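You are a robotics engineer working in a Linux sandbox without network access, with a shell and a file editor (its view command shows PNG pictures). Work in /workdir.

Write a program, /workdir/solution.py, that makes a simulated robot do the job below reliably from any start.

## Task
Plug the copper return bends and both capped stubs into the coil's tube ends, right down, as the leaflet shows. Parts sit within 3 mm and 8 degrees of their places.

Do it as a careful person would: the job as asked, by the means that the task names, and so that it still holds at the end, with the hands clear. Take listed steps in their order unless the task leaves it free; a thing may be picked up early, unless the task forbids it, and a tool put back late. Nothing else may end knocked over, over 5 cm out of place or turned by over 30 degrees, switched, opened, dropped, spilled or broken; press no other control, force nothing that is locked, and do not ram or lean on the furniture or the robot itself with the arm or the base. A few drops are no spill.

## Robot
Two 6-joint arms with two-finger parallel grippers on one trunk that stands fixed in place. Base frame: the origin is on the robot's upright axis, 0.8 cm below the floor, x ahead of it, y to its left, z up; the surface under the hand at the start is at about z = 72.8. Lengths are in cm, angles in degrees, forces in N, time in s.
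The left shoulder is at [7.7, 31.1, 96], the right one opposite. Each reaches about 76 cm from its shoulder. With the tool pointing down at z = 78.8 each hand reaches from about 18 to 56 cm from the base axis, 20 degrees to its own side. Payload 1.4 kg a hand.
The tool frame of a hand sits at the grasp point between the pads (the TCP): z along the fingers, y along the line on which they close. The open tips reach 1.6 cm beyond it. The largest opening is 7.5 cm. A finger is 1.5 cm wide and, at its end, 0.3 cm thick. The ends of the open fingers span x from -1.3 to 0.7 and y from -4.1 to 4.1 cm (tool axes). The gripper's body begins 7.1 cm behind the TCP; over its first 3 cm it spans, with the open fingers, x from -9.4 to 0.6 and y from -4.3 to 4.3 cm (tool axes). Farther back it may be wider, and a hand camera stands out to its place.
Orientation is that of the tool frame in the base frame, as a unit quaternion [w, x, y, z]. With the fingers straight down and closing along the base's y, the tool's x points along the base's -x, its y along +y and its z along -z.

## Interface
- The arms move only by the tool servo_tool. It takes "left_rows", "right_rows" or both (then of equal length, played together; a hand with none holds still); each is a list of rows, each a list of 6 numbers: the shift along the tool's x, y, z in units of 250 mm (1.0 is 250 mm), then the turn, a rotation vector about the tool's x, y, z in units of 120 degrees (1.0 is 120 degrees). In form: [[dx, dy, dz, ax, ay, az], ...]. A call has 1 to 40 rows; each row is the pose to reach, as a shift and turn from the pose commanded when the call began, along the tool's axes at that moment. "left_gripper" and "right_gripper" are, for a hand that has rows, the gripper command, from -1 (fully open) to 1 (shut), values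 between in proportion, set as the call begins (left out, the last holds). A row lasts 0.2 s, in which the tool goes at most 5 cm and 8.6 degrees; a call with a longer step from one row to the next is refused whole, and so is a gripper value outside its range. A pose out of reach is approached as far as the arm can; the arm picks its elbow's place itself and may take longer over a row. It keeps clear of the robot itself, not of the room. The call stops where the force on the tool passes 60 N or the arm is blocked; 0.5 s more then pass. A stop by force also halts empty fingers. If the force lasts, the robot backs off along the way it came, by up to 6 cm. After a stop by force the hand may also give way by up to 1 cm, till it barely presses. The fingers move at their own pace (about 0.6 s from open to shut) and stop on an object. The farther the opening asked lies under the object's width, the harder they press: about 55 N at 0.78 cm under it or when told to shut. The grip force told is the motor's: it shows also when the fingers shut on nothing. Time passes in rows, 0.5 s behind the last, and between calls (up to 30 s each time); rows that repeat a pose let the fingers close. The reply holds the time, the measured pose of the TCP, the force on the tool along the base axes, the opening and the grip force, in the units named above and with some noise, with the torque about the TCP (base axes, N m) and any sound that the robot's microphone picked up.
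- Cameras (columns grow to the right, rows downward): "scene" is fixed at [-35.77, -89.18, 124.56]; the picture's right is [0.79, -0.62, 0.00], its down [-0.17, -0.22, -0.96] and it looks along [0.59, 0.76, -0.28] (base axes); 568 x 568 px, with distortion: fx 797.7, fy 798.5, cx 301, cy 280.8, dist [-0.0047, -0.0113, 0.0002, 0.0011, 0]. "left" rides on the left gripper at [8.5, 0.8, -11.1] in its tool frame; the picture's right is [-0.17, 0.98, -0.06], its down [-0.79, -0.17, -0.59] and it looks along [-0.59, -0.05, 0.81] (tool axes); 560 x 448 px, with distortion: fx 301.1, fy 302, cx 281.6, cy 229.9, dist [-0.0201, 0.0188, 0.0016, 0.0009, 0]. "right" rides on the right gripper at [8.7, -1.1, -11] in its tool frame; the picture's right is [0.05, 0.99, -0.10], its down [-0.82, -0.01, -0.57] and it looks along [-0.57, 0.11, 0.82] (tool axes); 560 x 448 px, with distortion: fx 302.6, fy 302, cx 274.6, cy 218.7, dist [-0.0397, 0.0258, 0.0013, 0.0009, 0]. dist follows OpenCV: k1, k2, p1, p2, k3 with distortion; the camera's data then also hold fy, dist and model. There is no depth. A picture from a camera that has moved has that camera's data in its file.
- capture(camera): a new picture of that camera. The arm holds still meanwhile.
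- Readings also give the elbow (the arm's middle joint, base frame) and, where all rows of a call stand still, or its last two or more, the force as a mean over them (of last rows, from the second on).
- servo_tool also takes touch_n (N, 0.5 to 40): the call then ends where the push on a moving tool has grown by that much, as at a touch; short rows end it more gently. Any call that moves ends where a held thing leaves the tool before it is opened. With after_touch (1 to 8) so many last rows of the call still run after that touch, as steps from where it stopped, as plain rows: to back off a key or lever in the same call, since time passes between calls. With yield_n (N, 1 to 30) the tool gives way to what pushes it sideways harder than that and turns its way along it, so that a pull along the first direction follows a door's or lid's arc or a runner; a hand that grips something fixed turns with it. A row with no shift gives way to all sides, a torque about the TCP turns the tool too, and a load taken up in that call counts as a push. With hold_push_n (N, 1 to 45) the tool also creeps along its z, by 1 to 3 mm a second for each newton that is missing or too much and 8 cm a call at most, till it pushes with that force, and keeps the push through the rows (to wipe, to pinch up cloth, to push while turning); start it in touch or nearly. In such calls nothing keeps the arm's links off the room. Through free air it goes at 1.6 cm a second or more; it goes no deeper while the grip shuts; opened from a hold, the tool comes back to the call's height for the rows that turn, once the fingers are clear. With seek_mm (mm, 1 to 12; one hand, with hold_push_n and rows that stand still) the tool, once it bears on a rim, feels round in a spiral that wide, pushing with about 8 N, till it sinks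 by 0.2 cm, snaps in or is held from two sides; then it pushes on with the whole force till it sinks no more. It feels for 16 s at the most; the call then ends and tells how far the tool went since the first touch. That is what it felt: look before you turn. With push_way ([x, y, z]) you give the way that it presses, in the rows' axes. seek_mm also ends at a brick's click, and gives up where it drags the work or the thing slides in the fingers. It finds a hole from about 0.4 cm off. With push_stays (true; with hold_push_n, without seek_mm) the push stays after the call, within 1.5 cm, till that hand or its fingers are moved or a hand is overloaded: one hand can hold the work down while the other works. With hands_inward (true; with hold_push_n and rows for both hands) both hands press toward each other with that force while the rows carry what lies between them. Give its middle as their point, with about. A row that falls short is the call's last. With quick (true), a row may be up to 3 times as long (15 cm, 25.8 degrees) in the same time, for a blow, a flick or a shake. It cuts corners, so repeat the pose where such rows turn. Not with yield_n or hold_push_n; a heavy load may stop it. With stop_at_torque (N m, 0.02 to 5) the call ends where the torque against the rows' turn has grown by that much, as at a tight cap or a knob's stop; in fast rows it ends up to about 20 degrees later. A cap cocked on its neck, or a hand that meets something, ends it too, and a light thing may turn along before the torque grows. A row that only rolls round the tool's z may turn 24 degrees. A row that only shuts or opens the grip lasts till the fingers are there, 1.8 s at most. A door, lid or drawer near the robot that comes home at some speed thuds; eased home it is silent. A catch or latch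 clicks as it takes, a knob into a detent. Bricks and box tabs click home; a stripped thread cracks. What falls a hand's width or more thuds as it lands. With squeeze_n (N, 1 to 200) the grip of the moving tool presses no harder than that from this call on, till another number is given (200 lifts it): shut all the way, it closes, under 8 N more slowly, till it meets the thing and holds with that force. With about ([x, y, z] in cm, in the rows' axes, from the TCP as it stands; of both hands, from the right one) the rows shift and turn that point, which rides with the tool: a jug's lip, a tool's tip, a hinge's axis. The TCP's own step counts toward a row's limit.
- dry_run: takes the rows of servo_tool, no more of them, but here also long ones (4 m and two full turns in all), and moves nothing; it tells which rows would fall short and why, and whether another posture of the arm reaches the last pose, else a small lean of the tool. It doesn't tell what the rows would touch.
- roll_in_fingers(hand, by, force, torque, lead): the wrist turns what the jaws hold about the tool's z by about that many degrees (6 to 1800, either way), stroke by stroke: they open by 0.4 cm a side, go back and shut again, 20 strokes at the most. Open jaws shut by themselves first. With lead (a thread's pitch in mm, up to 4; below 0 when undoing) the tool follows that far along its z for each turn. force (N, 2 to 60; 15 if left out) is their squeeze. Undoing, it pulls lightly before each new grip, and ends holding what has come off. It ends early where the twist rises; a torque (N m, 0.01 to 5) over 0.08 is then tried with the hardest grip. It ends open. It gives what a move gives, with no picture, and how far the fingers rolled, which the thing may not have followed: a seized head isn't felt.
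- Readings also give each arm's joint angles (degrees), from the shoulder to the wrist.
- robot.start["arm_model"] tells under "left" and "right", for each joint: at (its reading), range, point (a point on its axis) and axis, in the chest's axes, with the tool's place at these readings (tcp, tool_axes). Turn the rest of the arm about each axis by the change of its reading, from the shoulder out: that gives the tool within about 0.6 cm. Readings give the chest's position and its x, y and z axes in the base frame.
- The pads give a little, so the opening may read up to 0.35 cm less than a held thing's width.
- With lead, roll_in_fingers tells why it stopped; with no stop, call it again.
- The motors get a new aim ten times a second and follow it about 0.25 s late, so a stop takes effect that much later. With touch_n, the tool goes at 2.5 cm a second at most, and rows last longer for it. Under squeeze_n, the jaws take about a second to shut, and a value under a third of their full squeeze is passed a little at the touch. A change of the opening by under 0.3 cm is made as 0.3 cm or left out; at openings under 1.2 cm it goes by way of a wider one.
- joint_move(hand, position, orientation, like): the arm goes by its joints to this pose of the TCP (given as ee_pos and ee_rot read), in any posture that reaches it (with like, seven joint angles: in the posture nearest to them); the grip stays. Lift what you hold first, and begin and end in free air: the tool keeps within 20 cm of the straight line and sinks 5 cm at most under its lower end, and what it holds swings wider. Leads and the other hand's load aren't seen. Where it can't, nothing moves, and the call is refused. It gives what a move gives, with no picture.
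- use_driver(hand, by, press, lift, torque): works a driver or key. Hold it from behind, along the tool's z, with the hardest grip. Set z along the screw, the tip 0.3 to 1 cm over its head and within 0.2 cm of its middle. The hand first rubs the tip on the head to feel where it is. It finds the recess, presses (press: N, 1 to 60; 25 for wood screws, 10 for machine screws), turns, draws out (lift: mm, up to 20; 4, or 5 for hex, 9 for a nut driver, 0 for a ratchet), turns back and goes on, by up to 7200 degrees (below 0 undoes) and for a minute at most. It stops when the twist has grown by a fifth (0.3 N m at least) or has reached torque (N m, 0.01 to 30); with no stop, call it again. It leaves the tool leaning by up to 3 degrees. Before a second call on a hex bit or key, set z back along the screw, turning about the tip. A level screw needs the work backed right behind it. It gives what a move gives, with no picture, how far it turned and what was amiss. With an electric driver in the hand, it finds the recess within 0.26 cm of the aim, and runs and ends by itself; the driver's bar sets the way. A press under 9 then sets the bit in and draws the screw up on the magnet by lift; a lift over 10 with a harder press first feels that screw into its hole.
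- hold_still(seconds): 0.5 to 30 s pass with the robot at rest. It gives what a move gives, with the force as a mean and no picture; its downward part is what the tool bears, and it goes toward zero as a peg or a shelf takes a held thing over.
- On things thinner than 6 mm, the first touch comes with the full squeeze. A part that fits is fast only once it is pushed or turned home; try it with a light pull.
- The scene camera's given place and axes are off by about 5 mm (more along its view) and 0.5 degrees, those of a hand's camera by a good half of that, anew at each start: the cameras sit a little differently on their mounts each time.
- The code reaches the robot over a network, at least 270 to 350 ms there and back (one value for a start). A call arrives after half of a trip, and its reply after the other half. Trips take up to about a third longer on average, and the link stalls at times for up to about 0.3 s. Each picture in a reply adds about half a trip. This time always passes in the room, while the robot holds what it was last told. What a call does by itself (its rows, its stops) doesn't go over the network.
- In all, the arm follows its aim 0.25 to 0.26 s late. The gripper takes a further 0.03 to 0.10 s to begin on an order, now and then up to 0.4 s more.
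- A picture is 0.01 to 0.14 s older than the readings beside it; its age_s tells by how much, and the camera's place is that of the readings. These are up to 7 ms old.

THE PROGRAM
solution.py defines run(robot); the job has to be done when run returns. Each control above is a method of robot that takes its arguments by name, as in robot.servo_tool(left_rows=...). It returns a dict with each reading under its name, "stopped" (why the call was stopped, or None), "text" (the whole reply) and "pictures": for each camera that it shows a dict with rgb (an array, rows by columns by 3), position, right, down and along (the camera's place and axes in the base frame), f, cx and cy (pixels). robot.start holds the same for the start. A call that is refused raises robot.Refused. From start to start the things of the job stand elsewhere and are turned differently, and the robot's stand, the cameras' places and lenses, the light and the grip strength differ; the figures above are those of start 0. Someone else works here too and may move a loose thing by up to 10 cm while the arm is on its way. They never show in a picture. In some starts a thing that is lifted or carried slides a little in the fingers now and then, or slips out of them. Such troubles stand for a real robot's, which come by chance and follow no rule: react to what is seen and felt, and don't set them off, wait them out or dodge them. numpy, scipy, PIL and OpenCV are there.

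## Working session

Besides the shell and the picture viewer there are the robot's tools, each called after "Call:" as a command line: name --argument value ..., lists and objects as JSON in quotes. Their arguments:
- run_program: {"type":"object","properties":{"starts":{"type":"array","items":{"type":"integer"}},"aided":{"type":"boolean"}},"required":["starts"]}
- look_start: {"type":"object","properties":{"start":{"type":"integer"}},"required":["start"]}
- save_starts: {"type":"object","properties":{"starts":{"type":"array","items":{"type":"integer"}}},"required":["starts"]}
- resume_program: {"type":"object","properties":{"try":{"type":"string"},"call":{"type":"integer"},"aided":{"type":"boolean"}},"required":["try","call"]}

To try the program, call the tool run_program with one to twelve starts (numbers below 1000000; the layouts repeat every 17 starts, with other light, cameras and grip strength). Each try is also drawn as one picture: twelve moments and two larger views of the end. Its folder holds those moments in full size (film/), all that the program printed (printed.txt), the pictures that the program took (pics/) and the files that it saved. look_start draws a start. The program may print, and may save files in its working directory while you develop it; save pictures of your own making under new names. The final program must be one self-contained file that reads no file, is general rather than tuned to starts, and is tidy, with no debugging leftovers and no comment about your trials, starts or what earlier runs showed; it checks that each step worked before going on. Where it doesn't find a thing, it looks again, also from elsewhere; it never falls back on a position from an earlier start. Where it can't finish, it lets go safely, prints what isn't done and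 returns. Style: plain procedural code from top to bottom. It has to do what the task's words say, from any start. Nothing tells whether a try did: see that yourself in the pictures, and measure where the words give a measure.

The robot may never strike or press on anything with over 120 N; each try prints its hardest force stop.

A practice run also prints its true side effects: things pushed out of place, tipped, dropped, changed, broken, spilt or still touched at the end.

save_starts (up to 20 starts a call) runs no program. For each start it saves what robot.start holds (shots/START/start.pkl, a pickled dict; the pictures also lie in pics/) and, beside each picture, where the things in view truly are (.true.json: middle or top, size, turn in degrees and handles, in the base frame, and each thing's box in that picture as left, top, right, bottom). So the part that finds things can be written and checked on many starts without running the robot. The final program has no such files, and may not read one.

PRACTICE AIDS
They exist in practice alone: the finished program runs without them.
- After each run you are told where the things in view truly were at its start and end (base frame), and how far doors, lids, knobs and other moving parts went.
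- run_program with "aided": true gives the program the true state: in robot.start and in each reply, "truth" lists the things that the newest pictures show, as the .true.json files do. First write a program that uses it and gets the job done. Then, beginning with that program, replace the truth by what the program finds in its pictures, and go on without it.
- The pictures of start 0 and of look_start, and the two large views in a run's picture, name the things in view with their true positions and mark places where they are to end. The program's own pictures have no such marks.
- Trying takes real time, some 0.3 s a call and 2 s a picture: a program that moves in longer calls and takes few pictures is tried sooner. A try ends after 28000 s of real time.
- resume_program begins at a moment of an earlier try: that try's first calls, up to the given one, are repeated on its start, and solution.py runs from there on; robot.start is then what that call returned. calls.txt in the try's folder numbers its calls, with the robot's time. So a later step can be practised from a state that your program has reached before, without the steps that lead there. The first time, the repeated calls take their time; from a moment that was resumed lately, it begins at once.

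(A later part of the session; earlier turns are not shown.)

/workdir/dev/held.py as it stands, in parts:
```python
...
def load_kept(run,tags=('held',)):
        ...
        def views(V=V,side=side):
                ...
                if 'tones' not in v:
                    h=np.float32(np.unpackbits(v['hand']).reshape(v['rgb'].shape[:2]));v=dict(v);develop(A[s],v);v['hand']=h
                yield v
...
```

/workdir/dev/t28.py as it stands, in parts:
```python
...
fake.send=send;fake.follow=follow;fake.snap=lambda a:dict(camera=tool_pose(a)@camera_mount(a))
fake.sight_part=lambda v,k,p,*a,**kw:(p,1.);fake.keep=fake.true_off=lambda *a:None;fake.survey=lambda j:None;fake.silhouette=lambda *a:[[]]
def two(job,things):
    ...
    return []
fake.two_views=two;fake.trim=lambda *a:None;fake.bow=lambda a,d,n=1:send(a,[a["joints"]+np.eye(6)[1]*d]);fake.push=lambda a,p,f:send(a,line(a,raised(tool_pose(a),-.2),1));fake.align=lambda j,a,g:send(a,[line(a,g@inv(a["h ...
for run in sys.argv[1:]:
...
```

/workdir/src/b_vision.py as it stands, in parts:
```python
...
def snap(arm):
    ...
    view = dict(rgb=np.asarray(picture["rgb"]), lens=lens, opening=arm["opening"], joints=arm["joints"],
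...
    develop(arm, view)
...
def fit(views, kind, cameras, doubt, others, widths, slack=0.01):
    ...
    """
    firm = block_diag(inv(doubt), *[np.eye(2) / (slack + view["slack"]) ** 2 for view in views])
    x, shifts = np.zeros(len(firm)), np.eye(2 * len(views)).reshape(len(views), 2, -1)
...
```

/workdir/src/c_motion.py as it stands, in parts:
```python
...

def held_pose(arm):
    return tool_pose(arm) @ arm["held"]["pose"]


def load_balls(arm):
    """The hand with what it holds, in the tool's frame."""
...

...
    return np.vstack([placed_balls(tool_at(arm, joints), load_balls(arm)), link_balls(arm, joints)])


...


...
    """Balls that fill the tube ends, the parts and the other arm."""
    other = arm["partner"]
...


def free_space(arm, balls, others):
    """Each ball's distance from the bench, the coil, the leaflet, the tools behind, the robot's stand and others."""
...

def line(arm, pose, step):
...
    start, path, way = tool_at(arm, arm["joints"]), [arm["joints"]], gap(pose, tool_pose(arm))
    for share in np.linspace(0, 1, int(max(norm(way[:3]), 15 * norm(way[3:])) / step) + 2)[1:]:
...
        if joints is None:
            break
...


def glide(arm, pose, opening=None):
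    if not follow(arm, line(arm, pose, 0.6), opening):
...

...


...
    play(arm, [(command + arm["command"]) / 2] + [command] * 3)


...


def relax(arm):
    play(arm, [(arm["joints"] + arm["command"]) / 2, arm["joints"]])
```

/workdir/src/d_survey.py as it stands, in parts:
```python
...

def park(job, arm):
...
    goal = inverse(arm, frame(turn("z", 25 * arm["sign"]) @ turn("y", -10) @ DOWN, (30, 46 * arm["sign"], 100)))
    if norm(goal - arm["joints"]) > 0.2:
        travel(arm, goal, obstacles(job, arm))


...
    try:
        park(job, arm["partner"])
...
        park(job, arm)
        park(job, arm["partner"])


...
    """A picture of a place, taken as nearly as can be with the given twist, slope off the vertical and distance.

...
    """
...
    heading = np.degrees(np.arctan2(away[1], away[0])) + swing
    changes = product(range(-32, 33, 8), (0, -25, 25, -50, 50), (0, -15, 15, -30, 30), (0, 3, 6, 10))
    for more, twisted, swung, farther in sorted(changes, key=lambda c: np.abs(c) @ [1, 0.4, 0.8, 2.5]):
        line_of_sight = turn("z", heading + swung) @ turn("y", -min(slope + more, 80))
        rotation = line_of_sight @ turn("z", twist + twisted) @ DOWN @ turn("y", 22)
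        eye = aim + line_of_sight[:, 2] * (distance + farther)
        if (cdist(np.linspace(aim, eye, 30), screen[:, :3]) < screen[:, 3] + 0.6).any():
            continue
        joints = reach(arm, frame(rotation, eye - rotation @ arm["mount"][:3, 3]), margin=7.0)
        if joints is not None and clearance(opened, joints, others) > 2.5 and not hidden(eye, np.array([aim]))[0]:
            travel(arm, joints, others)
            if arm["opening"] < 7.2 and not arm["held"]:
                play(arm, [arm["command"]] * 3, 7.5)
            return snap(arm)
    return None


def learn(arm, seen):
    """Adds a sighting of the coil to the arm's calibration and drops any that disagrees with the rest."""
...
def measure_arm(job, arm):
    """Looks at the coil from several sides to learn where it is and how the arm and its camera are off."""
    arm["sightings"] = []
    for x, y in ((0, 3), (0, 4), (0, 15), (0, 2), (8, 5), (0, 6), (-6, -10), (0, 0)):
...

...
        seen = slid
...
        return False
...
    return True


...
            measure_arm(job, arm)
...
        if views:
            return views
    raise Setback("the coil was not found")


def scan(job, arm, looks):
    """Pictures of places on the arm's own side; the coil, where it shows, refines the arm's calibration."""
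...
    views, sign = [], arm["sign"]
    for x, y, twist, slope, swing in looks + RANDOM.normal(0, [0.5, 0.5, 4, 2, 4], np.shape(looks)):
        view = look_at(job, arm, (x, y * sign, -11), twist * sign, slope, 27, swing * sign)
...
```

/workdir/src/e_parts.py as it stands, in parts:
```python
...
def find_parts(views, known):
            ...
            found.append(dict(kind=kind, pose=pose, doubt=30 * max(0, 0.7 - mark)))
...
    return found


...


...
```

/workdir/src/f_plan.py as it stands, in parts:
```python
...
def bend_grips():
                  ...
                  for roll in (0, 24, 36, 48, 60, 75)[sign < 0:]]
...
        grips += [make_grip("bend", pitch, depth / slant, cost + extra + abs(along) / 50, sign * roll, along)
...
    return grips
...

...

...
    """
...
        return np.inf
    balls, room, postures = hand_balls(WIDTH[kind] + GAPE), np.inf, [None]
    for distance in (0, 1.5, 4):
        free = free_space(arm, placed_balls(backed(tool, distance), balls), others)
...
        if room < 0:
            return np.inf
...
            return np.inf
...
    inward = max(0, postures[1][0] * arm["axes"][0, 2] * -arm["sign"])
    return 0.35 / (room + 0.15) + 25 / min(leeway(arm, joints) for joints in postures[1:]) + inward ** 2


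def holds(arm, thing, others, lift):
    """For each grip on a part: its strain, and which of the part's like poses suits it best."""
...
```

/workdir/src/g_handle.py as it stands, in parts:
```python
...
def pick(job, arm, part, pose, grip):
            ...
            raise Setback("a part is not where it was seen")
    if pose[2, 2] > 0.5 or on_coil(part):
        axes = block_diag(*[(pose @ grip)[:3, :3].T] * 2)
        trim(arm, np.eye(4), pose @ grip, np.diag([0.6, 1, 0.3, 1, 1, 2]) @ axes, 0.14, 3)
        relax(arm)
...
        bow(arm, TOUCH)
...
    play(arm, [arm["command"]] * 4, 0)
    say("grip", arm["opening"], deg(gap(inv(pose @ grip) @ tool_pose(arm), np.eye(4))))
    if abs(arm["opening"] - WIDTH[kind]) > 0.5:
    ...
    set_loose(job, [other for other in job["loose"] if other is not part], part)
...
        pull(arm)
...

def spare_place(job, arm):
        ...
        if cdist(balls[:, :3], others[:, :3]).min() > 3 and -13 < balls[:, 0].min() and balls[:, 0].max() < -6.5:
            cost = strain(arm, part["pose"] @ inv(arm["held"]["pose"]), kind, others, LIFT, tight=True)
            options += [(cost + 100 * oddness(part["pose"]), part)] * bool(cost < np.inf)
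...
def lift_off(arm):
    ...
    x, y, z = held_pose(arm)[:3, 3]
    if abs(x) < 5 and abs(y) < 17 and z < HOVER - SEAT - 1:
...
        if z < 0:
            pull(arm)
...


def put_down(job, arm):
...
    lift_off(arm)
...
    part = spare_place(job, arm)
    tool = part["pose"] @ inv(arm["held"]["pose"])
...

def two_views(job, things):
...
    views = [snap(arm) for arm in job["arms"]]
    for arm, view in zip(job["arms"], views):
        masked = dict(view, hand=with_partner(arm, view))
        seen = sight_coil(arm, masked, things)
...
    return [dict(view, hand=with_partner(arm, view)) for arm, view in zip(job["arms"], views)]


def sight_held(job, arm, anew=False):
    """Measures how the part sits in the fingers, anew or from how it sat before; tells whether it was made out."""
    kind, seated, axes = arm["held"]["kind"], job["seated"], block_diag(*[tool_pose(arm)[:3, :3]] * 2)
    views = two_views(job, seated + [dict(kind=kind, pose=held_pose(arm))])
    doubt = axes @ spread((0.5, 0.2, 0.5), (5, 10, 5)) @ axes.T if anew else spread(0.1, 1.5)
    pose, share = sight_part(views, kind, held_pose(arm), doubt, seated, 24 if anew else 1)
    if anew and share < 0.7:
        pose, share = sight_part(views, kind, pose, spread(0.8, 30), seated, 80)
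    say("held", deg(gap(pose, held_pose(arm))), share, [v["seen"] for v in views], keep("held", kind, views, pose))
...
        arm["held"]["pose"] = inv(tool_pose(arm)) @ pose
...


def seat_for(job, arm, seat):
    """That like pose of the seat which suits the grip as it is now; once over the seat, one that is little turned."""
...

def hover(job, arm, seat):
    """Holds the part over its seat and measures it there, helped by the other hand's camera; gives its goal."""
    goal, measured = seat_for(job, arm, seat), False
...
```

```bash
cd /workdir && cp -r src src_015 && cat > /tmp/e1.py <<'EOF'
import sys;sys.path.insert(0,'/workdir/dev')
from ed import sub
sub('c_motion.py',
(('def obstacles(job','def free_space'),'''def arm_balls(arm, joints):
    return np.vstack([placed_balls(tool_at(arm, joints), load_balls(arm)[::2]), link_balls(arm, joints)])


def padded(balls):
    """The room that one arm leaves round the other."""
    return balls * [1, 1, 1, 1.45] + [0, 0, 0, 1.3]


def obstacles(job, arm):
    """Balls that fill the tube ends, the parts and the other arm."""
    other = arm["partner"]
    return np.vstack([thing_balls([CUPS] + all_but(job)), padded(arm_balls(other, other["joints"]))])


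'''),
(('def line(arm','def glide'),'''def line(arm, pose, step):
    """Joint angles along the straight way to a pose, as far as the arm reaches."""
    start, path, way = tool_at(arm, arm["joints"]), [arm["joints"]], gap(pose, tool_pose(arm))
    for share in np.linspace(0, 1, int(max(norm(way[:3]), 15 * norm(way[3:])) / step) + 2)[1:]:
        joints = reach(arm, moved(start, share * way), path[-1], min(1.5, leeway(arm, path[0]) - 0.3))
        if joints is None:
            break
        path.append(joints)
    return path[1:] or path


'''),
(('def push(arm','def relax'),'''def wind_up(arm, force):
    """How far the soft joints have to be wound up to give the held part a force straight upward."""
    return point_jacobian(arm, carry(arm["held"]["pose"], [0, 0, APEX]))[2] / 100 * force / STIFFNESS


def push(arm, force):
    """Presses the held part straight down."""
    command = line(arm, raised(tool_pose(arm), -0.2), 1)[-1] + wind_up(arm, -force)
    play(arm, [(command + arm["command"]) / 2] + [command] * 3)


def pull(arm):
    """Draws the held part out of its holes in short steps, each from where the last ended, so that it cannot jam."""
    heights, force = [tool_pose(arm)[2, 3]], 1.5
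    while heights[-1] < heights[0] + SEAT and len(heights) < 9:
        follow(arm, [line(arm, raised(tool_pose(arm), 0.4), 1)[-1] + wind_up(arm, force)], rest=1)
        heights.append(tool_pose(arm)[2, 3])
        force += 3 * (heights[-1] < heights[-2] + 0.15)
    say("pull", np.diff(heights), force)


'''))
sub('d_survey.py',
(('def park(job','def learn'),'''def park(job, arm):
    """Takes the hand aside, high over its own end of the bench."""
    goal = inverse(arm, frame(turn("z", 25 * arm["sign"]) @ turn("y", -10) @ DOWN, (30, 46 * arm["sign"], 100)))
    if norm(goal - arm["joints"]) > 0.2:
        travel(arm, goal, obstacles(job, arm))


def make_room(job, arm):
    """Parks the other arm; where this one hems it in, this one goes first."""
    try:
        park(job, arm["partner"])
    except Setback:
        park(job, arm)
        park(job, arm["partner"])


def look_at(job, arm, aim, twist, slope, distance, swing=0, coming=()):
    """A picture of a place, taken as nearly as can be with the given twist, slope off the vertical and distance.

    The arm keeps clear of the other arm and of the postures that are coming for it.  None if there is no such view.
    """
    other, opened, away = arm["partner"], dict(arm, opening=7.5), aim - shoulder(arm)
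    screen = np.vstack([arm_balls(other, joints) for joints in (other["joints"], *coming)])
    others, screen = np.vstack([obstacles(job, arm), padded(screen)]), screen[norm(screen[:, :3] - aim, axis=1) > 3.5]
    heading = np.degrees(np.arctan2(away[1], away[0])) + swing
    changes = product(range(-32, 33, 8), (0, -25, 25, -50, 50), (0, -15, 15, -30, 30), (0, 3, 6, 10))
    for more, twisted, swung, farther in sorted(changes, key=lambda c: np.abs(c) @ [1, 0.4, 0.8, 2.5]):
        line_of_sight = turn("z", heading + swung) @ turn("y", -min(slope + more, 80))
        rotation = line_of_sight @ turn("z", twist + twisted) @ DOWN @ turn("y", 22)
        eye = aim + line_of_sight[:, 2] * (distance + farther)
        if (cdist(np.linspace(aim, eye, 30), screen[:, :3]) < screen[:, 3] + 0.6).any():
            continue
        joints = reach(arm, frame(rotation, eye - rotation @ arm["mount"][:3, 3]), margin=7.0)
        if joints is not None and clearance(opened, joints, others) > 2.5 and not hidden(eye, np.array([aim]))[0]:
            travel(arm, joints, others)
            if arm["opening"] < 7.2 and not arm["held"]:
                play(arm, [arm["command"]] * 3, 7.5)
            return snap(arm)
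    return None


'''),
('''    park(job, arm["partner"])
    arm["sightings"] = []''','''    arm["sightings"] = []'''),
(('def check_arm','def scan'),'''def track_coil(job, arm, view):
    """Finds the coil in the newest picture; if it has been shifted, both arms' calibrations move along with it."""
    things = job["seated"] + [dict(other["held"], pose=held_pose(other)) for other in job["arms"] if other["held"]]
    view["hand"], guess = with_partner(arm, view), slide_to_coil(view, job["seated"])
    slid, seen = sight_coil(arm, dict(view), things, guess), sight_coil(arm, dict(view), things)
    if slid and (not seen or slid["share"] > seen["share"] + 0.03):
        seen = slid
    if not seen:
        return False
    view["camera"], reckoned = seen["tool"] @ seen["mount"], tool_at(arm, view["joints"], view["play"])
    x, y, _, _, _, yaw = gap(seen["tool"] @ inv(reckoned), np.eye(4))
    say("track", arm["side"], x, y, np.degrees(yaw), seen["share"], seen is slid)
    if norm([x, y, 15 * yaw]) > 0.45:
        for each in job["arms"]:
            for sighting in each["sightings"]:
                sighting["tool"] = frame(turn("z", np.degrees(yaw)), (x, y, 0)) @ sighting["tool"]
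            if each["sightings"]:
                calibrate(each)
    return True


def coil_views(job, arm):
    """Pictures of the coil.  An arm that has not been measured, or no longer finds the coil, is measured first."""
    make_room(job, arm)
    for measured in (len(arm["sightings"]) >= 5, False):
        if not measured:
            measure_arm(job, arm)
        looks = (look_at(job, arm, (0, y * arm["sign"], 1), 0, 55, 28, swing * arm["sign"])
                 for y, swing in ((6, -10), (3, 25)))
        views = [view for view in looks if view and track_coil(job, arm, view)]
        if views:
            return views
    raise Setback("the coil was not found")


'''),
('''    views, sign = [], arm["sign"]
''','''    make_room(job, arm)
    views, sign = [], arm["sign"]
'''))
sub('c_motion.py',('load_balls(arm)[::2]), link_balls(arm, joints)])','load_balls(arm)), link_balls(arm, joints)])'),
('''def load_balls(arm):''','''def held_pose(arm):
    return tool_pose(arm) @ arm["held"]["pose"]


def load_balls(arm):'''))
sub('f_plan.py',
('''        grips += [make_grip("bend", pitch, depth / slant, cost + extra + abs(along) / 50, sign * roll, along)
                  for roll, depth, extra in ((90, 0.5, 4), (79, 0.35, 5)) for along in (0, 22, -22, 44, -44, 62, -62)]''',
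'''        cost += 4 * (pitch < 10)
        grips += [make_grip("bend", pitch, depth / slant, cost + extra + abs(along) / 50, sign * roll, along)
                  for roll, depth, extra in ((90, 0.5, 4), (79, 0.35, 7)) for along in (0, 22, -22, 44, -44, 62, -62)]'''),
(('def strain','def holds'),'''def strain(arm, tool, kind, others, lift, tight=False):
    """How hard it is to hold a part with the tool there, to draw back from it and to lift it; inf if impossible.

    A plan keeps margins for the part's shifting in the fingers; once it is held, things may be tight.
    """
    if tool[2, 2] > (0.4 if tight else 0.1):
        return np.inf
    balls, room, postures = hand_balls(WIDTH[kind] + GAPE), np.inf, [None]
    for distance in (0, 1.5, 4):
        free = free_space(arm, placed_balls(backed(tool, distance), balls), others)
        room = min(room, (free - (0.04 if tight else 0.075) * norm(balls[:, :3], axis=1)).min() + 0.2 + 0.3 * tight)
        if room < 0:
            return np.inf
    for pose in (tool, backed(tool, 2 if tight else 4), raised(tool, lift)):
        joints = reach(arm, pose, postures[-1], 2.5 if tight else 6)
        if joints is None or link_room(arm, joints, placed_balls(pose, balls), others) < (-0.1 if tight else 0.8):
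            return np.inf
        postures.append(joints)
    inward = max(0, postures[1][0] * arm["axes"][0, 2] * -arm["sign"])
    return 0.35 / (room + 0.15) + 25 / min(leeway(arm, joints) for joints in postures[1:]) + inward ** 2


'''))
sub('g_handle.py',
('''def held_pose(arm):
    return tool_pose(arm) @ arm["held"]["pose"]


''',''),
('''    park(job, arm["partner"])
    kind, others = part["kind"], obstacles(job, arm)''','''    make_room(job, arm)
    kind, others = part["kind"], obstacles(job, arm)'''),
(('    if pose[2, 2] > 0.5 or on_coil(part):','    say("grip"'),'''    if pose[2, 2] > 0.5 or on_coil(part):
        axes = block_diag(*[(pose @ grip)[:3, :3].T] * 2)
        trim(arm, np.eye(4), pose @ grip, np.diag([0.6, 1, 0.3, 1, 1, 2]) @ axes, 0.14, 3)
        relax(arm)
    else:                               # the fingertips have to reach the ground beside a lying part
        bow(arm, TOUCH)
        play(arm, [arm["joints"]] * 3, WIDTH[kind] + 0.45)
        bow(arm, 1.4 * TOUCH)
    play(arm, [arm["command"]] * 4, 0)
'''),
('''    arm["held"] = dict(kind=kind, pose=inv(grip))
    glide(arm, raised(tool_pose(arm), LIFT))''','''    arm["held"], lifted = dict(kind=kind, pose=inv(grip)), raised(tool_pose(arm), LIFT)
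    if pose[2, 2] > 0.5:
        pull(arm)
    glide(arm, lifted)'''),
('others, LIFT, 0.3)','others, LIFT, tight=True)'),
('''    if abs(x) < 5 and abs(y) < 17 and z < HOVER - SEAT - 1:
        glide(arm, raised(tool_pose(arm), HOVER - SEAT - z))''','''    if abs(x) < 5 and abs(y) < 17 and z < HOVER - SEAT - 1:
        lifted = raised(tool_pose(arm), HOVER - SEAT - z)
        if z < 0:
            pull(arm)
        glide(arm, lifted)'''),
('''def put_down(job, arm):
    park(job, arm["partner"])
    lift_off(arm)
''','''def put_down(job, arm):
    """Sets the held part down on the board."""
    lift_off(arm)
    make_room(job, arm)
'''),
(('def two_views','def seat_for'),'''def two_views(job, things):
    """A picture from each hand, located by the tube ends in it; one that shows too few of them counts for less."""
    views = [snap(arm) for arm in job["arms"]]
    for arm, view in zip(job["arms"], views):
        masked = dict(view, hand=with_partner(arm, view))
        seen = sight_coil(arm, masked, things)
        view["camera"], view["slack"] = masked["camera"], 0 if seen else 4
        say(view.update(seen=seen and (round(float(seen["share"]), 2), seen["count"])))
    return [dict(view, hand=with_partner(arm, view)) for arm, view in zip(job["arms"], views)]


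def sight_held(job, arm, anew=False):
    """Measures how the part sits in the fingers, anew or from how it sat before; tells whether it was made out."""
    kind, seated, axes = arm["held"]["kind"], job["seated"], block_diag(*[tool_pose(arm)[:3, :3]] * 2)
    views = two_views(job, seated + [dict(kind=kind, pose=held_pose(arm))])
    doubt = axes @ spread((0.5, 0.2, 0.5), (5, 10, 5)) @ axes.T if anew else spread(0.1, 1.5)
    pose, share = sight_part(views, kind, held_pose(arm), doubt, seated, 24 if anew else 1)
    if anew and share < 0.7:
        pose, share = sight_part(views, kind, pose, spread(0.8, 30), seated, 80)
    say("held", deg(gap(pose, held_pose(arm))), share, [v["seen"] for v in views], keep("held", kind, views, pose))
    made_out = share > (0.55 if anew else 0.3)
    if made_out:
        arm["held"]["pose"] = inv(tool_pose(arm)) @ pose
    return made_out


'''),
('others, HOVER, 0.3)','others, LIFT, tight=True)'),
(('def hover(job','def align'),'''def hover(job, arm, seat):
    """Holds the part over its seat and measures it there, helped by the other hand's camera; gives its goal."""
    goal, measured = seat_for(job, arm, seat), False
    for slope, swing in ((68, 0), (60, 20), (60, -20), (45, 30), (45, -30), (68, 0)):
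        off, tool = gap(held_pose(arm), raised(goal, HOVER - 0.5)), goal @ inv(arm["held"]["pose"])
        above = [reach(arm, raised(tool, height), margin=2.4) for height in np.linspace(HOVER, LIFT, 3)]
        coming = [joints for joints in above + [reach(arm, backed(tool, back), margin=0) for back in (0, 4)]
                  if joints is not None]
        if norm(off[:3]) > 2.5 or norm(off[3:]) > 0.2:
            make_room(job, arm)
            travel(arm, coming[0], obstacles(job, arm))
        elif measured:
            return goal
        view = look_at(job, arm["partner"], goal[:3, 3] + [0, 0, 3], 0, slope, 25, swing, coming[-2:])
        measured = view and track_coil(job, arm["partner"], view) and sight_held(job, arm, anew=True)
        goal = seat_for(job, arm, seat)
    raise Setback("the held part could not be measured")


'''),
(('def is_home','def insert'),''),
('push(arm, carry(arm["held"]["pose"], [0, 0, APEX]), force)','push(arm, force)'),
(('def check_seat',None),'''def filled(job, seat, views):
    """Whether the pictures show a part that sits right down in a seat."""
    kind, things = seat["kind"], [other for other in job["seated"] if other is not seat]
    pose, share = sight_part(views, kind, seat["pose"], spread((0.05, 0.05, 0.3), 1.5), things, 6)
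    say("  check", seat["holes"], share, deg(gap(pose, seat["pose"])), true_off(job["arms"][0], seat["pose"], kind), keep("check", kind, views, pose))
    return share > 0.55 and pose[2, 3] < 0.3 - SEAT


def inspect(job):
    """Looks over the coil from both sides and notes anew which seats are filled; gives the pictures."""
    views = [view for arm in job["arms"] for view in coil_views(job, arm)]
    job["seated"] = [seat for seat in job["seated"] + open_seats(job)[:1] if filled(job, seat, views)]
    return views


def plug(job, arm, seat):
    """Plugs the held part in, lets go of it and sees that it stays."""
    for nudge in ((0, 0), (0, 0), (0.16, 0), (-0.16, 0), (0, 0.16), (0, -0.16)):
        if insert(job, arm, hover(job, arm, seat), nudge):
            break
        lift_off(arm)
    else:
        raise Setback("the part would not go in")
    job["seated"].append(seat)
    let_go(arm, seat["kind"])
    if not filled(job, seat, two_views(job, job["seated"])):
        raise Setback("a part may not sit in its place")
'''))
sub('b_vision.py',
('np.eye(2 * len(views)) / slack ** 2)','*[np.eye(2) / (slack + view["slack"]) ** 2 for view in views])'),
('play=arm["play"], camera=tool_pose(arm) @ camera_mount(arm))','play=arm["play"], camera=tool_pose(arm) @ camera_mount(arm), slack=0)'))
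sub('e_parts.py',
('''def missing(things''','''def find_on_coil(views, seat, known):
    """The part that has been left on the tube ends near a seat, if there is one."""
    pose, share = sight_part(views, seat["kind"], raised(seat["pose"], 0.3), spread((1.5, 2, 0.8), 50), known, 160)
    own, taken = (np.array([cover(view, some) for view in views]) for some in ([dict(seat, pose=pose)], [CUPS, *known]))
    say("on coil", pose[:3, 3], pose[2, 2], share, (own * taken).sum() / own.sum(), keep("coil", seat["kind"], views, pose))
    return [dict(kind=seat["kind"], pose=pose, doubt=0)] * bool(share > 0.65 and (own * taken).sum() < 0.5 * own.sum())


def missing(things'''),
(', share=mark))','))\n            say(found[-1].update(share=mark))'))
sub('h_run.py',
(('def survey','def finish'),'''def survey(job):
    """Finds anew which seats are filled and where the loose parts lie, looking farther while some are missing."""
    overview, views = inspect(job), []
    for looks in (SIDE_VIEWS, WIDER_VIEWS):
        job["loose"] = []
        if not open_seats(job):
            return
        views += [view for arm in job["arms"][::-1] for view in scan(job, arm, looks)]
        for _ in range(2):
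            job["loose"] += find_parts(views, all_but(job))
            say("FOUND", *[(p["kind"][0], p["pose"][:3, 3].round(1).tolist(), round(float(p["pose"][2, 2]), 2), round(float(p["share"]), 2)) for p in job["loose"]], keep_survey(job, views))
            if not missing(job):
                return
        job["loose"] += find_on_coil(overview, open_seats(job)[0], all_but(job))
        if not missing(job):
            return


def work(job, chance):
    """Goes on with the job from whatever state it is in."""
    for arm in job["arms"]:
        if arm["held"]:
            put_down(job, arm)
    survey(job)
    regrips = 0
    while open_seats(job):
        arm, part, pose, grip, direct = choose(job, chance)
        pick(job, arm, part, pose, grip)
        if direct:
            plug(job, arm, open_seats(job)[0])
            chance = regrips = 0
        else:
            put_down(job, arm)
            regrips += 1
        if regrips > 3:
            raise Setback("no grip was found that serves at the seat")
    inspect(job)
    if open_seats(job):
        raise Setback("a part does not sit in its place")


'''))
sub('e_parts.py',(('def missing',None),'''def missing(job):
    """Whether the job needs more parts of some kind than are known."""
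    known, needed = [thing["kind"] for thing in all_but(job)], [kind for kind, _ in STEPS]
    return any(known.count(kind) < needed.count(kind) for kind in needed)
'''))
EOF
python3 /tmp/e1.py && dev/build.sh && cat dev/fake.py | head -60
```

```text
1724 solution.py
import pickle,sys,glob,os
import numpy as np,cv2
from mont import mont
np.set_printoptions(precision=2,suppress=True,linewidth=200)
for _f in sorted(glob.glob('src/*.py')): exec(compile(open(_f).read(),_f,'exec'))
class Fake:
    Refused=Exception
    def __init__(s,L): s.start=L[0][2];s.L=L;s.i=0
    def capture(s,camera): return s.L[s.i][2]
def truth_parts(start):
    T={}
    for s in (start%17,start%17+17,start):
      for f in glob.glob(f'shots/{s}/pics/*.true.json'):
        for t in json.load(open(f))['things']: T[(t['name'],)+tuple(np.round(np.array(t['centre'])/3))]=t
    return list(T.values())
import json
def say(*a): print(*['%.2f'%x if isinstance(x,float) else x for x in a])
def deg(g): return np.r_[g[:3],np.degrees(g[3:])]
def overlay(v,things,centre=None,half=60,z=4,full=False):
    if centre is None: centre=project(v,v['camera'],carry(things[0][1],[0,0,2 if things[0][0]=='bend' else 3.5]))
    x0,y0=np.int32(centre)-half
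    if full: x0=y0=0
    im=cv2.warpAffine(v['rgb'][...,::-1],np.float32([[z,0,-x0*z],[0,z,-y0*z]]),(int(560*z),int(448*z)) if full else (int(2*half*z),)*2,flags=cv2.INTER_CUBIC)
    for k,(kind,P,*col) in enumerate(things):
        if 'hand' not in v: v['hand']=np.zeros(v['rgb'].shape[:2],np.float32)
        for p in silhouette(v,kind,inv(P)@v['camera'],0)[1]: cv2.circle(im,tuple(int(a) for a in np.round((p-[x0,y0])*z)),1,col[0] if col else (0,255,0),-1)
    return im
def replay_cmds(L):
    """yields (i, side, commands, joints before, joints after, reply)"""
    rb=Fake(L);A={s:make_arm(rb,s) for s in('left','right')}
    for i,(nm,k,r,t) in enumerate(L):
        if nm=='joint_move' and not isinstance(r,str): a=A[k['hand']];a['command']=a['joints'];note_reply(a,r)
        if nm!='servo_tool' or isinstance(r,str): continue
        s='left' if 'left_rows' in k else 'right';a=A[s];T0=forward(a,a['command'])[0];C=[];q=a['command']
        for row in k[s+'_rows']:
            q=inverse(a,T0@moved(np.eye(4),np.array(row)*ROW_UNITS),q);C.append(q)
        b=a['joints'];c0=a['command'];a['command']=q
        for x in A.values(): note_reply(x,r)
        yield i,s,[c0]+C,b,a['joints'],r
        if r['stopped']:
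            for x in A.values(): x['command']=x['joints']
def dry(logf='runs/009_start17/log.pkl'):
    L=pickle.load(open(logf,'rb'));rb=Fake(L);arms=[make_arm(rb,s) for s in('left','right')];arms[0]['partner'],arms[1]['partner']=arms[::-1]
    def send(arm,commands,opening=None):
        arm['joints']=arm['command']=commands[-1];arm['rows']=len(commands)
        if opening is not None: arm['opening']=max(opening,1.1)
    globals()['send']=send;globals()['snap']=lambda a:dict(camera=tool_pose(a)@camera_mount(a))
    return dict(arms=arms,loose=[],seated=[])
def load_survey(run):
    L=pickle.load(open(f'runs/{run}/log.pkl','rb'));V,A=pickle.load(open(f'runs/{run}/views.pkl','rb'))
    A['left']['partner'],A['right']['partner']=A['right'],A['left']
    for s,v in V: develop(A[s],v);v['side']=s
    return [v for s,v in V],A,log_truth(L)
def log_truth(L):
    S={}
    for n,k,r,t in L[:66]:
        if not isinstance(r,str):
            for t in r.get('truth') or []: S[(t['name'],)+tuple(np.round(np.array(t['centre'])))]=t
    c=[t for t in S.values() if 'evap' in t['name']][0];sc=c['size'][0]/32.75
    C=frame(turn('z',c['yaw']+90),np.r_[c['centre'][:2],c['foot_top_z'][1]]);T=[]
```

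```bash
cd /workdir && sed -i "s/v=dict(v);develop(A\[s\],v);v\['hand'\]=h/v=dict(v);develop(A[s],v);v['hand']=h;v.setdefault('slack',0 if v.get('seen',1) else 4)/" dev/held.py && sed -i "s/for s,v in V: develop(A\[s\],v);v\['side'\]=s/for s,v in V: develop(A[s],v);v['side']=s;v['slack']=0/" dev/fake.py && cat > dev/t39.py <<'EOF'
from held import *
import fake
R={}
fake.say=lambda *a:G.append(a);fake.keep=fake.true_off=lambda *a:None
for run in sys.argv[1:]:
    last=None
    for d in load_kept(run,('held','check')):
        if d['tag']=='check' and d['call']==last: continue
        last=d['call'] if d['tag']=='check' else None
        if not d['truth']: continue
        seat=d['seat']
        if d['tag']=='check' and norm(d['pose'][:3,3]-seat['pose'][:3,3])>1.5: continue
        z=d['truth']['mid'][2]-carry(seat['pose'],[0,0,1.85 if d['kind']=='bend' else 3.47])[2]
        cls='check' if d['tag']=='check' else 'hover' if z>3 else 'above' if z>1.4 else 'high' if z>0.4 else None
        if not cls: continue
        if cls=='above' and len(R.get(cls,[]))>len(R.get('check',[])): continue
        G=[];ok=filled(dict(seated=d['things'],arms=[0]),seat,d['views']())
        R.setdefault(cls,[]).append((ok,G[-1][2],G[-1][3][2],z))
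        if ok!=(cls=='check'): print(run,d['call'],cls,d['kind'],np.array(R[cls][-1]))
for k,v in R.items():
    v=np.array(v,float);print(k,len(v),'ok',v[:,0].mean().round(2),'share',np.percentile(v[:,1],[0,5,50,95,100]),'z',np.percentile(v[:,2],[0,5,50,95,100]))
EOF
(OMP_NUM_THREADS=1 python3 dev/t39.py 015_start{0,3,5,6,8,9} > /tmp/a.txt 2>&1 & OMP_NUM_THREADS=1 python3 dev/t39.py 015_start{10,11,12,13,14,16} > /tmp/b.txt 2>&1; wait; cat /tmp/a.txt /tmp/b.txt | dev/sq)
```

```text
015_start0 228 hover bend [1. .57 -.06 4.76]
015_start0 376 hover bend [1. .7 -1.43 8.46]
015_start3 340 above bend [1. .9 -.02 1.51]
015_start3 352 high bend [1. .76 -.25 .72]
015_start5 219 hover bend [1. .6 -.33 3.93]
015_start5 337 hover bend [1. .66 -.41 4.82]
015_start5 432 hover bend [1. .73 -.08 4.43]
015_start8 211 hover bend [1. .68 -.22 4.66]
hover 74 ok .08 share [.04 .2 .45 .83 .96] z [-2.03 -1.9 .12 2.9 4.61]
above 50 ok .02 share [.38 .67 .96 .99 1.] z [-.82 .41 1.87 2.28 2.36]
high 51 ok .02 share [.31 .51 .92 .99 1.] z [-.25 .39 .83 1.25 1.52]
check 50 ok 1.0 share [.79 .9 .96 .99 .99] z [-.07 -.06 -.02 .01 .04]
015_start10 459 hover bend [1. .63 .25 4.33]
015_start10 462 above bend [1. .77 -.08 1.84]
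015_start11 218 hover bend [1. .7 -.64 5.01]
015_start11 419 above bend [1. .68 .13 1.65]
015_start11 494 hover bend [1. .62 -1.67 4.44]
015_start11 571 above yellow [1. .71 .07 1.66]
015_start14 122 hover bend [1. .57 -.61 4.41]
015_start16 84 hover bend [1. .61 -1.53 4.48]
hover 62 ok .08 share [.03 .15 .39 .67 .72] z [-2.26 -1.79 -.32 2.66 2.99]
above 55 ok .05 share [.5 .68 .95 .99 1.] z [-.08 .36 1.72 2.26 2.32]
check 55 ok 1.0 share [.78 .88 .94 .98 1.] z [-.19 -.07 -.03 .02 .04]
high 43 ok .0 share [.49 .71 .95 .99 1.] z [.43 .51 .89 1.45 1.48]
```

```bash
cd /workdir && cat > /tmp/e2.py <<'EOF'
import sys;sys.path.insert(0,'/workdir/dev')
from ed import sub
sub('g_handle.py',
('''def filled(job, seat, views):
    """Whether the pictures show a part that sits right down in a seat."""
    kind, things = seat["kind"], [other for other in job["seated"] if other is not seat]''','''def filled(job, seat, views):
    """Whether the pictures show a part right down in a seat; where one was seen before, less of it has to show."""
    kind, things = seat["kind"], [other for other in job["seated"] if other is not seat]'''),
('return share > 0.55 and pose[2, 3] < 0.3 - SEAT','return share > (0.55 if len(things) < len(job["seated"]) else 0.72) and abs(pose[2, 3] + SEAT) < 0.3'),
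('''    job["seated"].append(seat)
    let_go(arm, seat["kind"])
    if not filled(job, seat, two_views(job, job["seated"])):
        raise Setback("a part may not sit in its place")
''','''    let_go(arm, seat["kind"])
    if not filled(job, seat, two_views(job, job["seated"] + [seat])):
        raise Setback("a part may not sit in its place")
    job["seated"].append(seat)
'''))
EOF
python3 /tmp/e2.py; grep -n "def plug" -A16 src/g_handle.py
```

```text
214:def plug(job, arm, seat):
215-    """Plugs the held part in, lets go of it and sees that it stays."""
216-    for nudge in ((0, 0), (0, 0), (0.16, 0), (-0.16, 0), (0, 0.16), (0, -0.16)):
217-        if insert(job, arm, hover(job, arm, seat), nudge):
218-            break
219-        lift_off(arm)
220-    else:
221-        raise Setback("the part would not go in")
222-    let_go(arm, seat["kind"])
223-    if not filled(job, seat, two_views(job, job["seated"] + [seat])):
224-        raise Setback("a part may not sit in its place")
225-    job["seated"].append(seat)
```

```bash
cd /workdir && cat > /tmp/e2.py <<'EOF'
import sys;sys.path.insert(0,'/workdir/dev')
from ed import sub
sub('g_handle.py',
('''def filled(job, seat, views):
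    """Whether the pictures show a part right down in a seat; where one was seen before, less of it has to show."""''','''def filled(job, seat, views, least):
    """Whether the pictures show a part right down in a seat, with at least this share of its outline."""'''),
('share > (0.55 if len(things) < len(job["seated"]) else 0.72)','share > least'),
('''    let_go(arm, seat["kind"])
    if not filled(job, seat, two_views(job, job["seated"] + [seat])):
        raise Setback("a part may not sit in its place")
    job["seated"].append(seat)
''','''    job["seated"].append(seat)
    let_go(arm, seat["kind"])
    if not filled(job, seat, two_views(job, job["seated"]), 0.72):
        raise Setback("a part may not sit in its place")
'''),
('''    job["seated"] = [seat for seat in job["seated"] + open_seats(job)[:1] if filled(job, seat, views)]
''','''    job["seated"] = ([seat for seat in job["seated"] if filled(job, seat, views, 0.55)] +
                     [seat for seat in open_seats(job)[:1] if filled(job, seat, views, 0.72)])
'''))
EOF
python3 /tmp/e2.py
python3 - <<'EOF'
s=open('/workdir/dev/t28.py').read()
s=s.replace("fake.push=lambda a,p,f:","fake.track_coil=lambda *a:True;fake.pull=lambda a:None;fake.push=lambda a,f:")
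open('/workdir/dev/t28.py','w').write(s)
EOF
time dev/p28.sh
```

```text
bash: dev/p28.sh: Permission denied

real	0m0.000s
user	0m0.000s
sys	0m0.000s
```

```bash
cd /workdir && sed -i 's/fake.survey=lambda j:None/fake.survey=lambda j:None;fake.filled=lambda *a:True/' dev/t28.py && time bash dev/p28.sh
```

```text
0 9 14 s [171, 1212] angles [97, 111, 95, 99, 115, 113, 59, 65, 76] far 36 x -12
10 9 13 s [171, 1203] angles [76, 81, 111, 113, 114, 114, 46, 77, 81] far 35 x -15
11 9 14 s [173, 1240] angles [85, 87, 92, 82, 86, 92, 35, 56, 59] far 35 x -16
12 9 17 s [171, 1249] angles [90, 105, 97, 103, 116, 103, 41, 78, 84] far 36 x -14
13 9 16 s [173, 1244] angles [87, 90, 84, 93, 100, 92, 39, 67, 69] far 35 x -14
2 9 15 s [171, 1243] angles [94, 102, 91, 105, 102, 102, 45, 66, 67] far 36 x -14
3 9 16 s [171, 1295] angles [49, 103, 100, 97, 101, 122, 59, 58, 71] far 32 x -13
4 9 16 s [172, 1324] angles [93, 98, 93, 38, 100, 100, 53, 56, 58] far 35 x -15
6 9 15 s [175, 1296] angles [105, 109, 50, 101, 100, 81, 43, 80, 84] far 36 x -13
8 9 14 s [169, 1232] angles [90, 89, 100, 94, 101, 107, 52, 67, 71] far 36 x -16
9 9 14 s [173, 1270] angles [88, 94, 91, 94, 108, 86, 34, 57, 71] far 36 x -14
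1 9 15 s [171, 1221] angles [101, 103, 99, 106, 121, 105, 41, 70, 72] far 35 x -14
15 9 15 s [169, 1230] angles [109, 98, 101, 112, 117, 101, 40, 76, 71] far 35 x -13
16 9 15 s [171, 1228] angles [100, 93, 89, 85, 102, 98, 40, 67, 68] far 36 x -14
5 9 16 s [167, 1306] angles [36, 89, 90, 37, 102, 117, 43, 59, 61] far 36 x -14
10 9 15 s [171, 1195] angles [76, 81, 111, 113, 114, 114, 46, 77, 81] far 35 x -16
14 9 15 s [170, 1358] angles [48, 105, 107, 98, 97, 104, 51, 64, 72] far 32 x -15
4 9 16 s [172, 1294] angles [93, 98, 93, 38, 100, 100, 53, 56, 58] far 35 x -15
7 9 16 s [171, 1218] angles [82, 106, 101, 91, 106, 104, 40, 85, 66] far 35 x -14
real	2m52.271s
user	4m55.716s
sys	0m0.229s
```

```bash
cd /workdir && dev/build.sh && rm -rf runs/*/pics
```

```text
1725 solution.py
```

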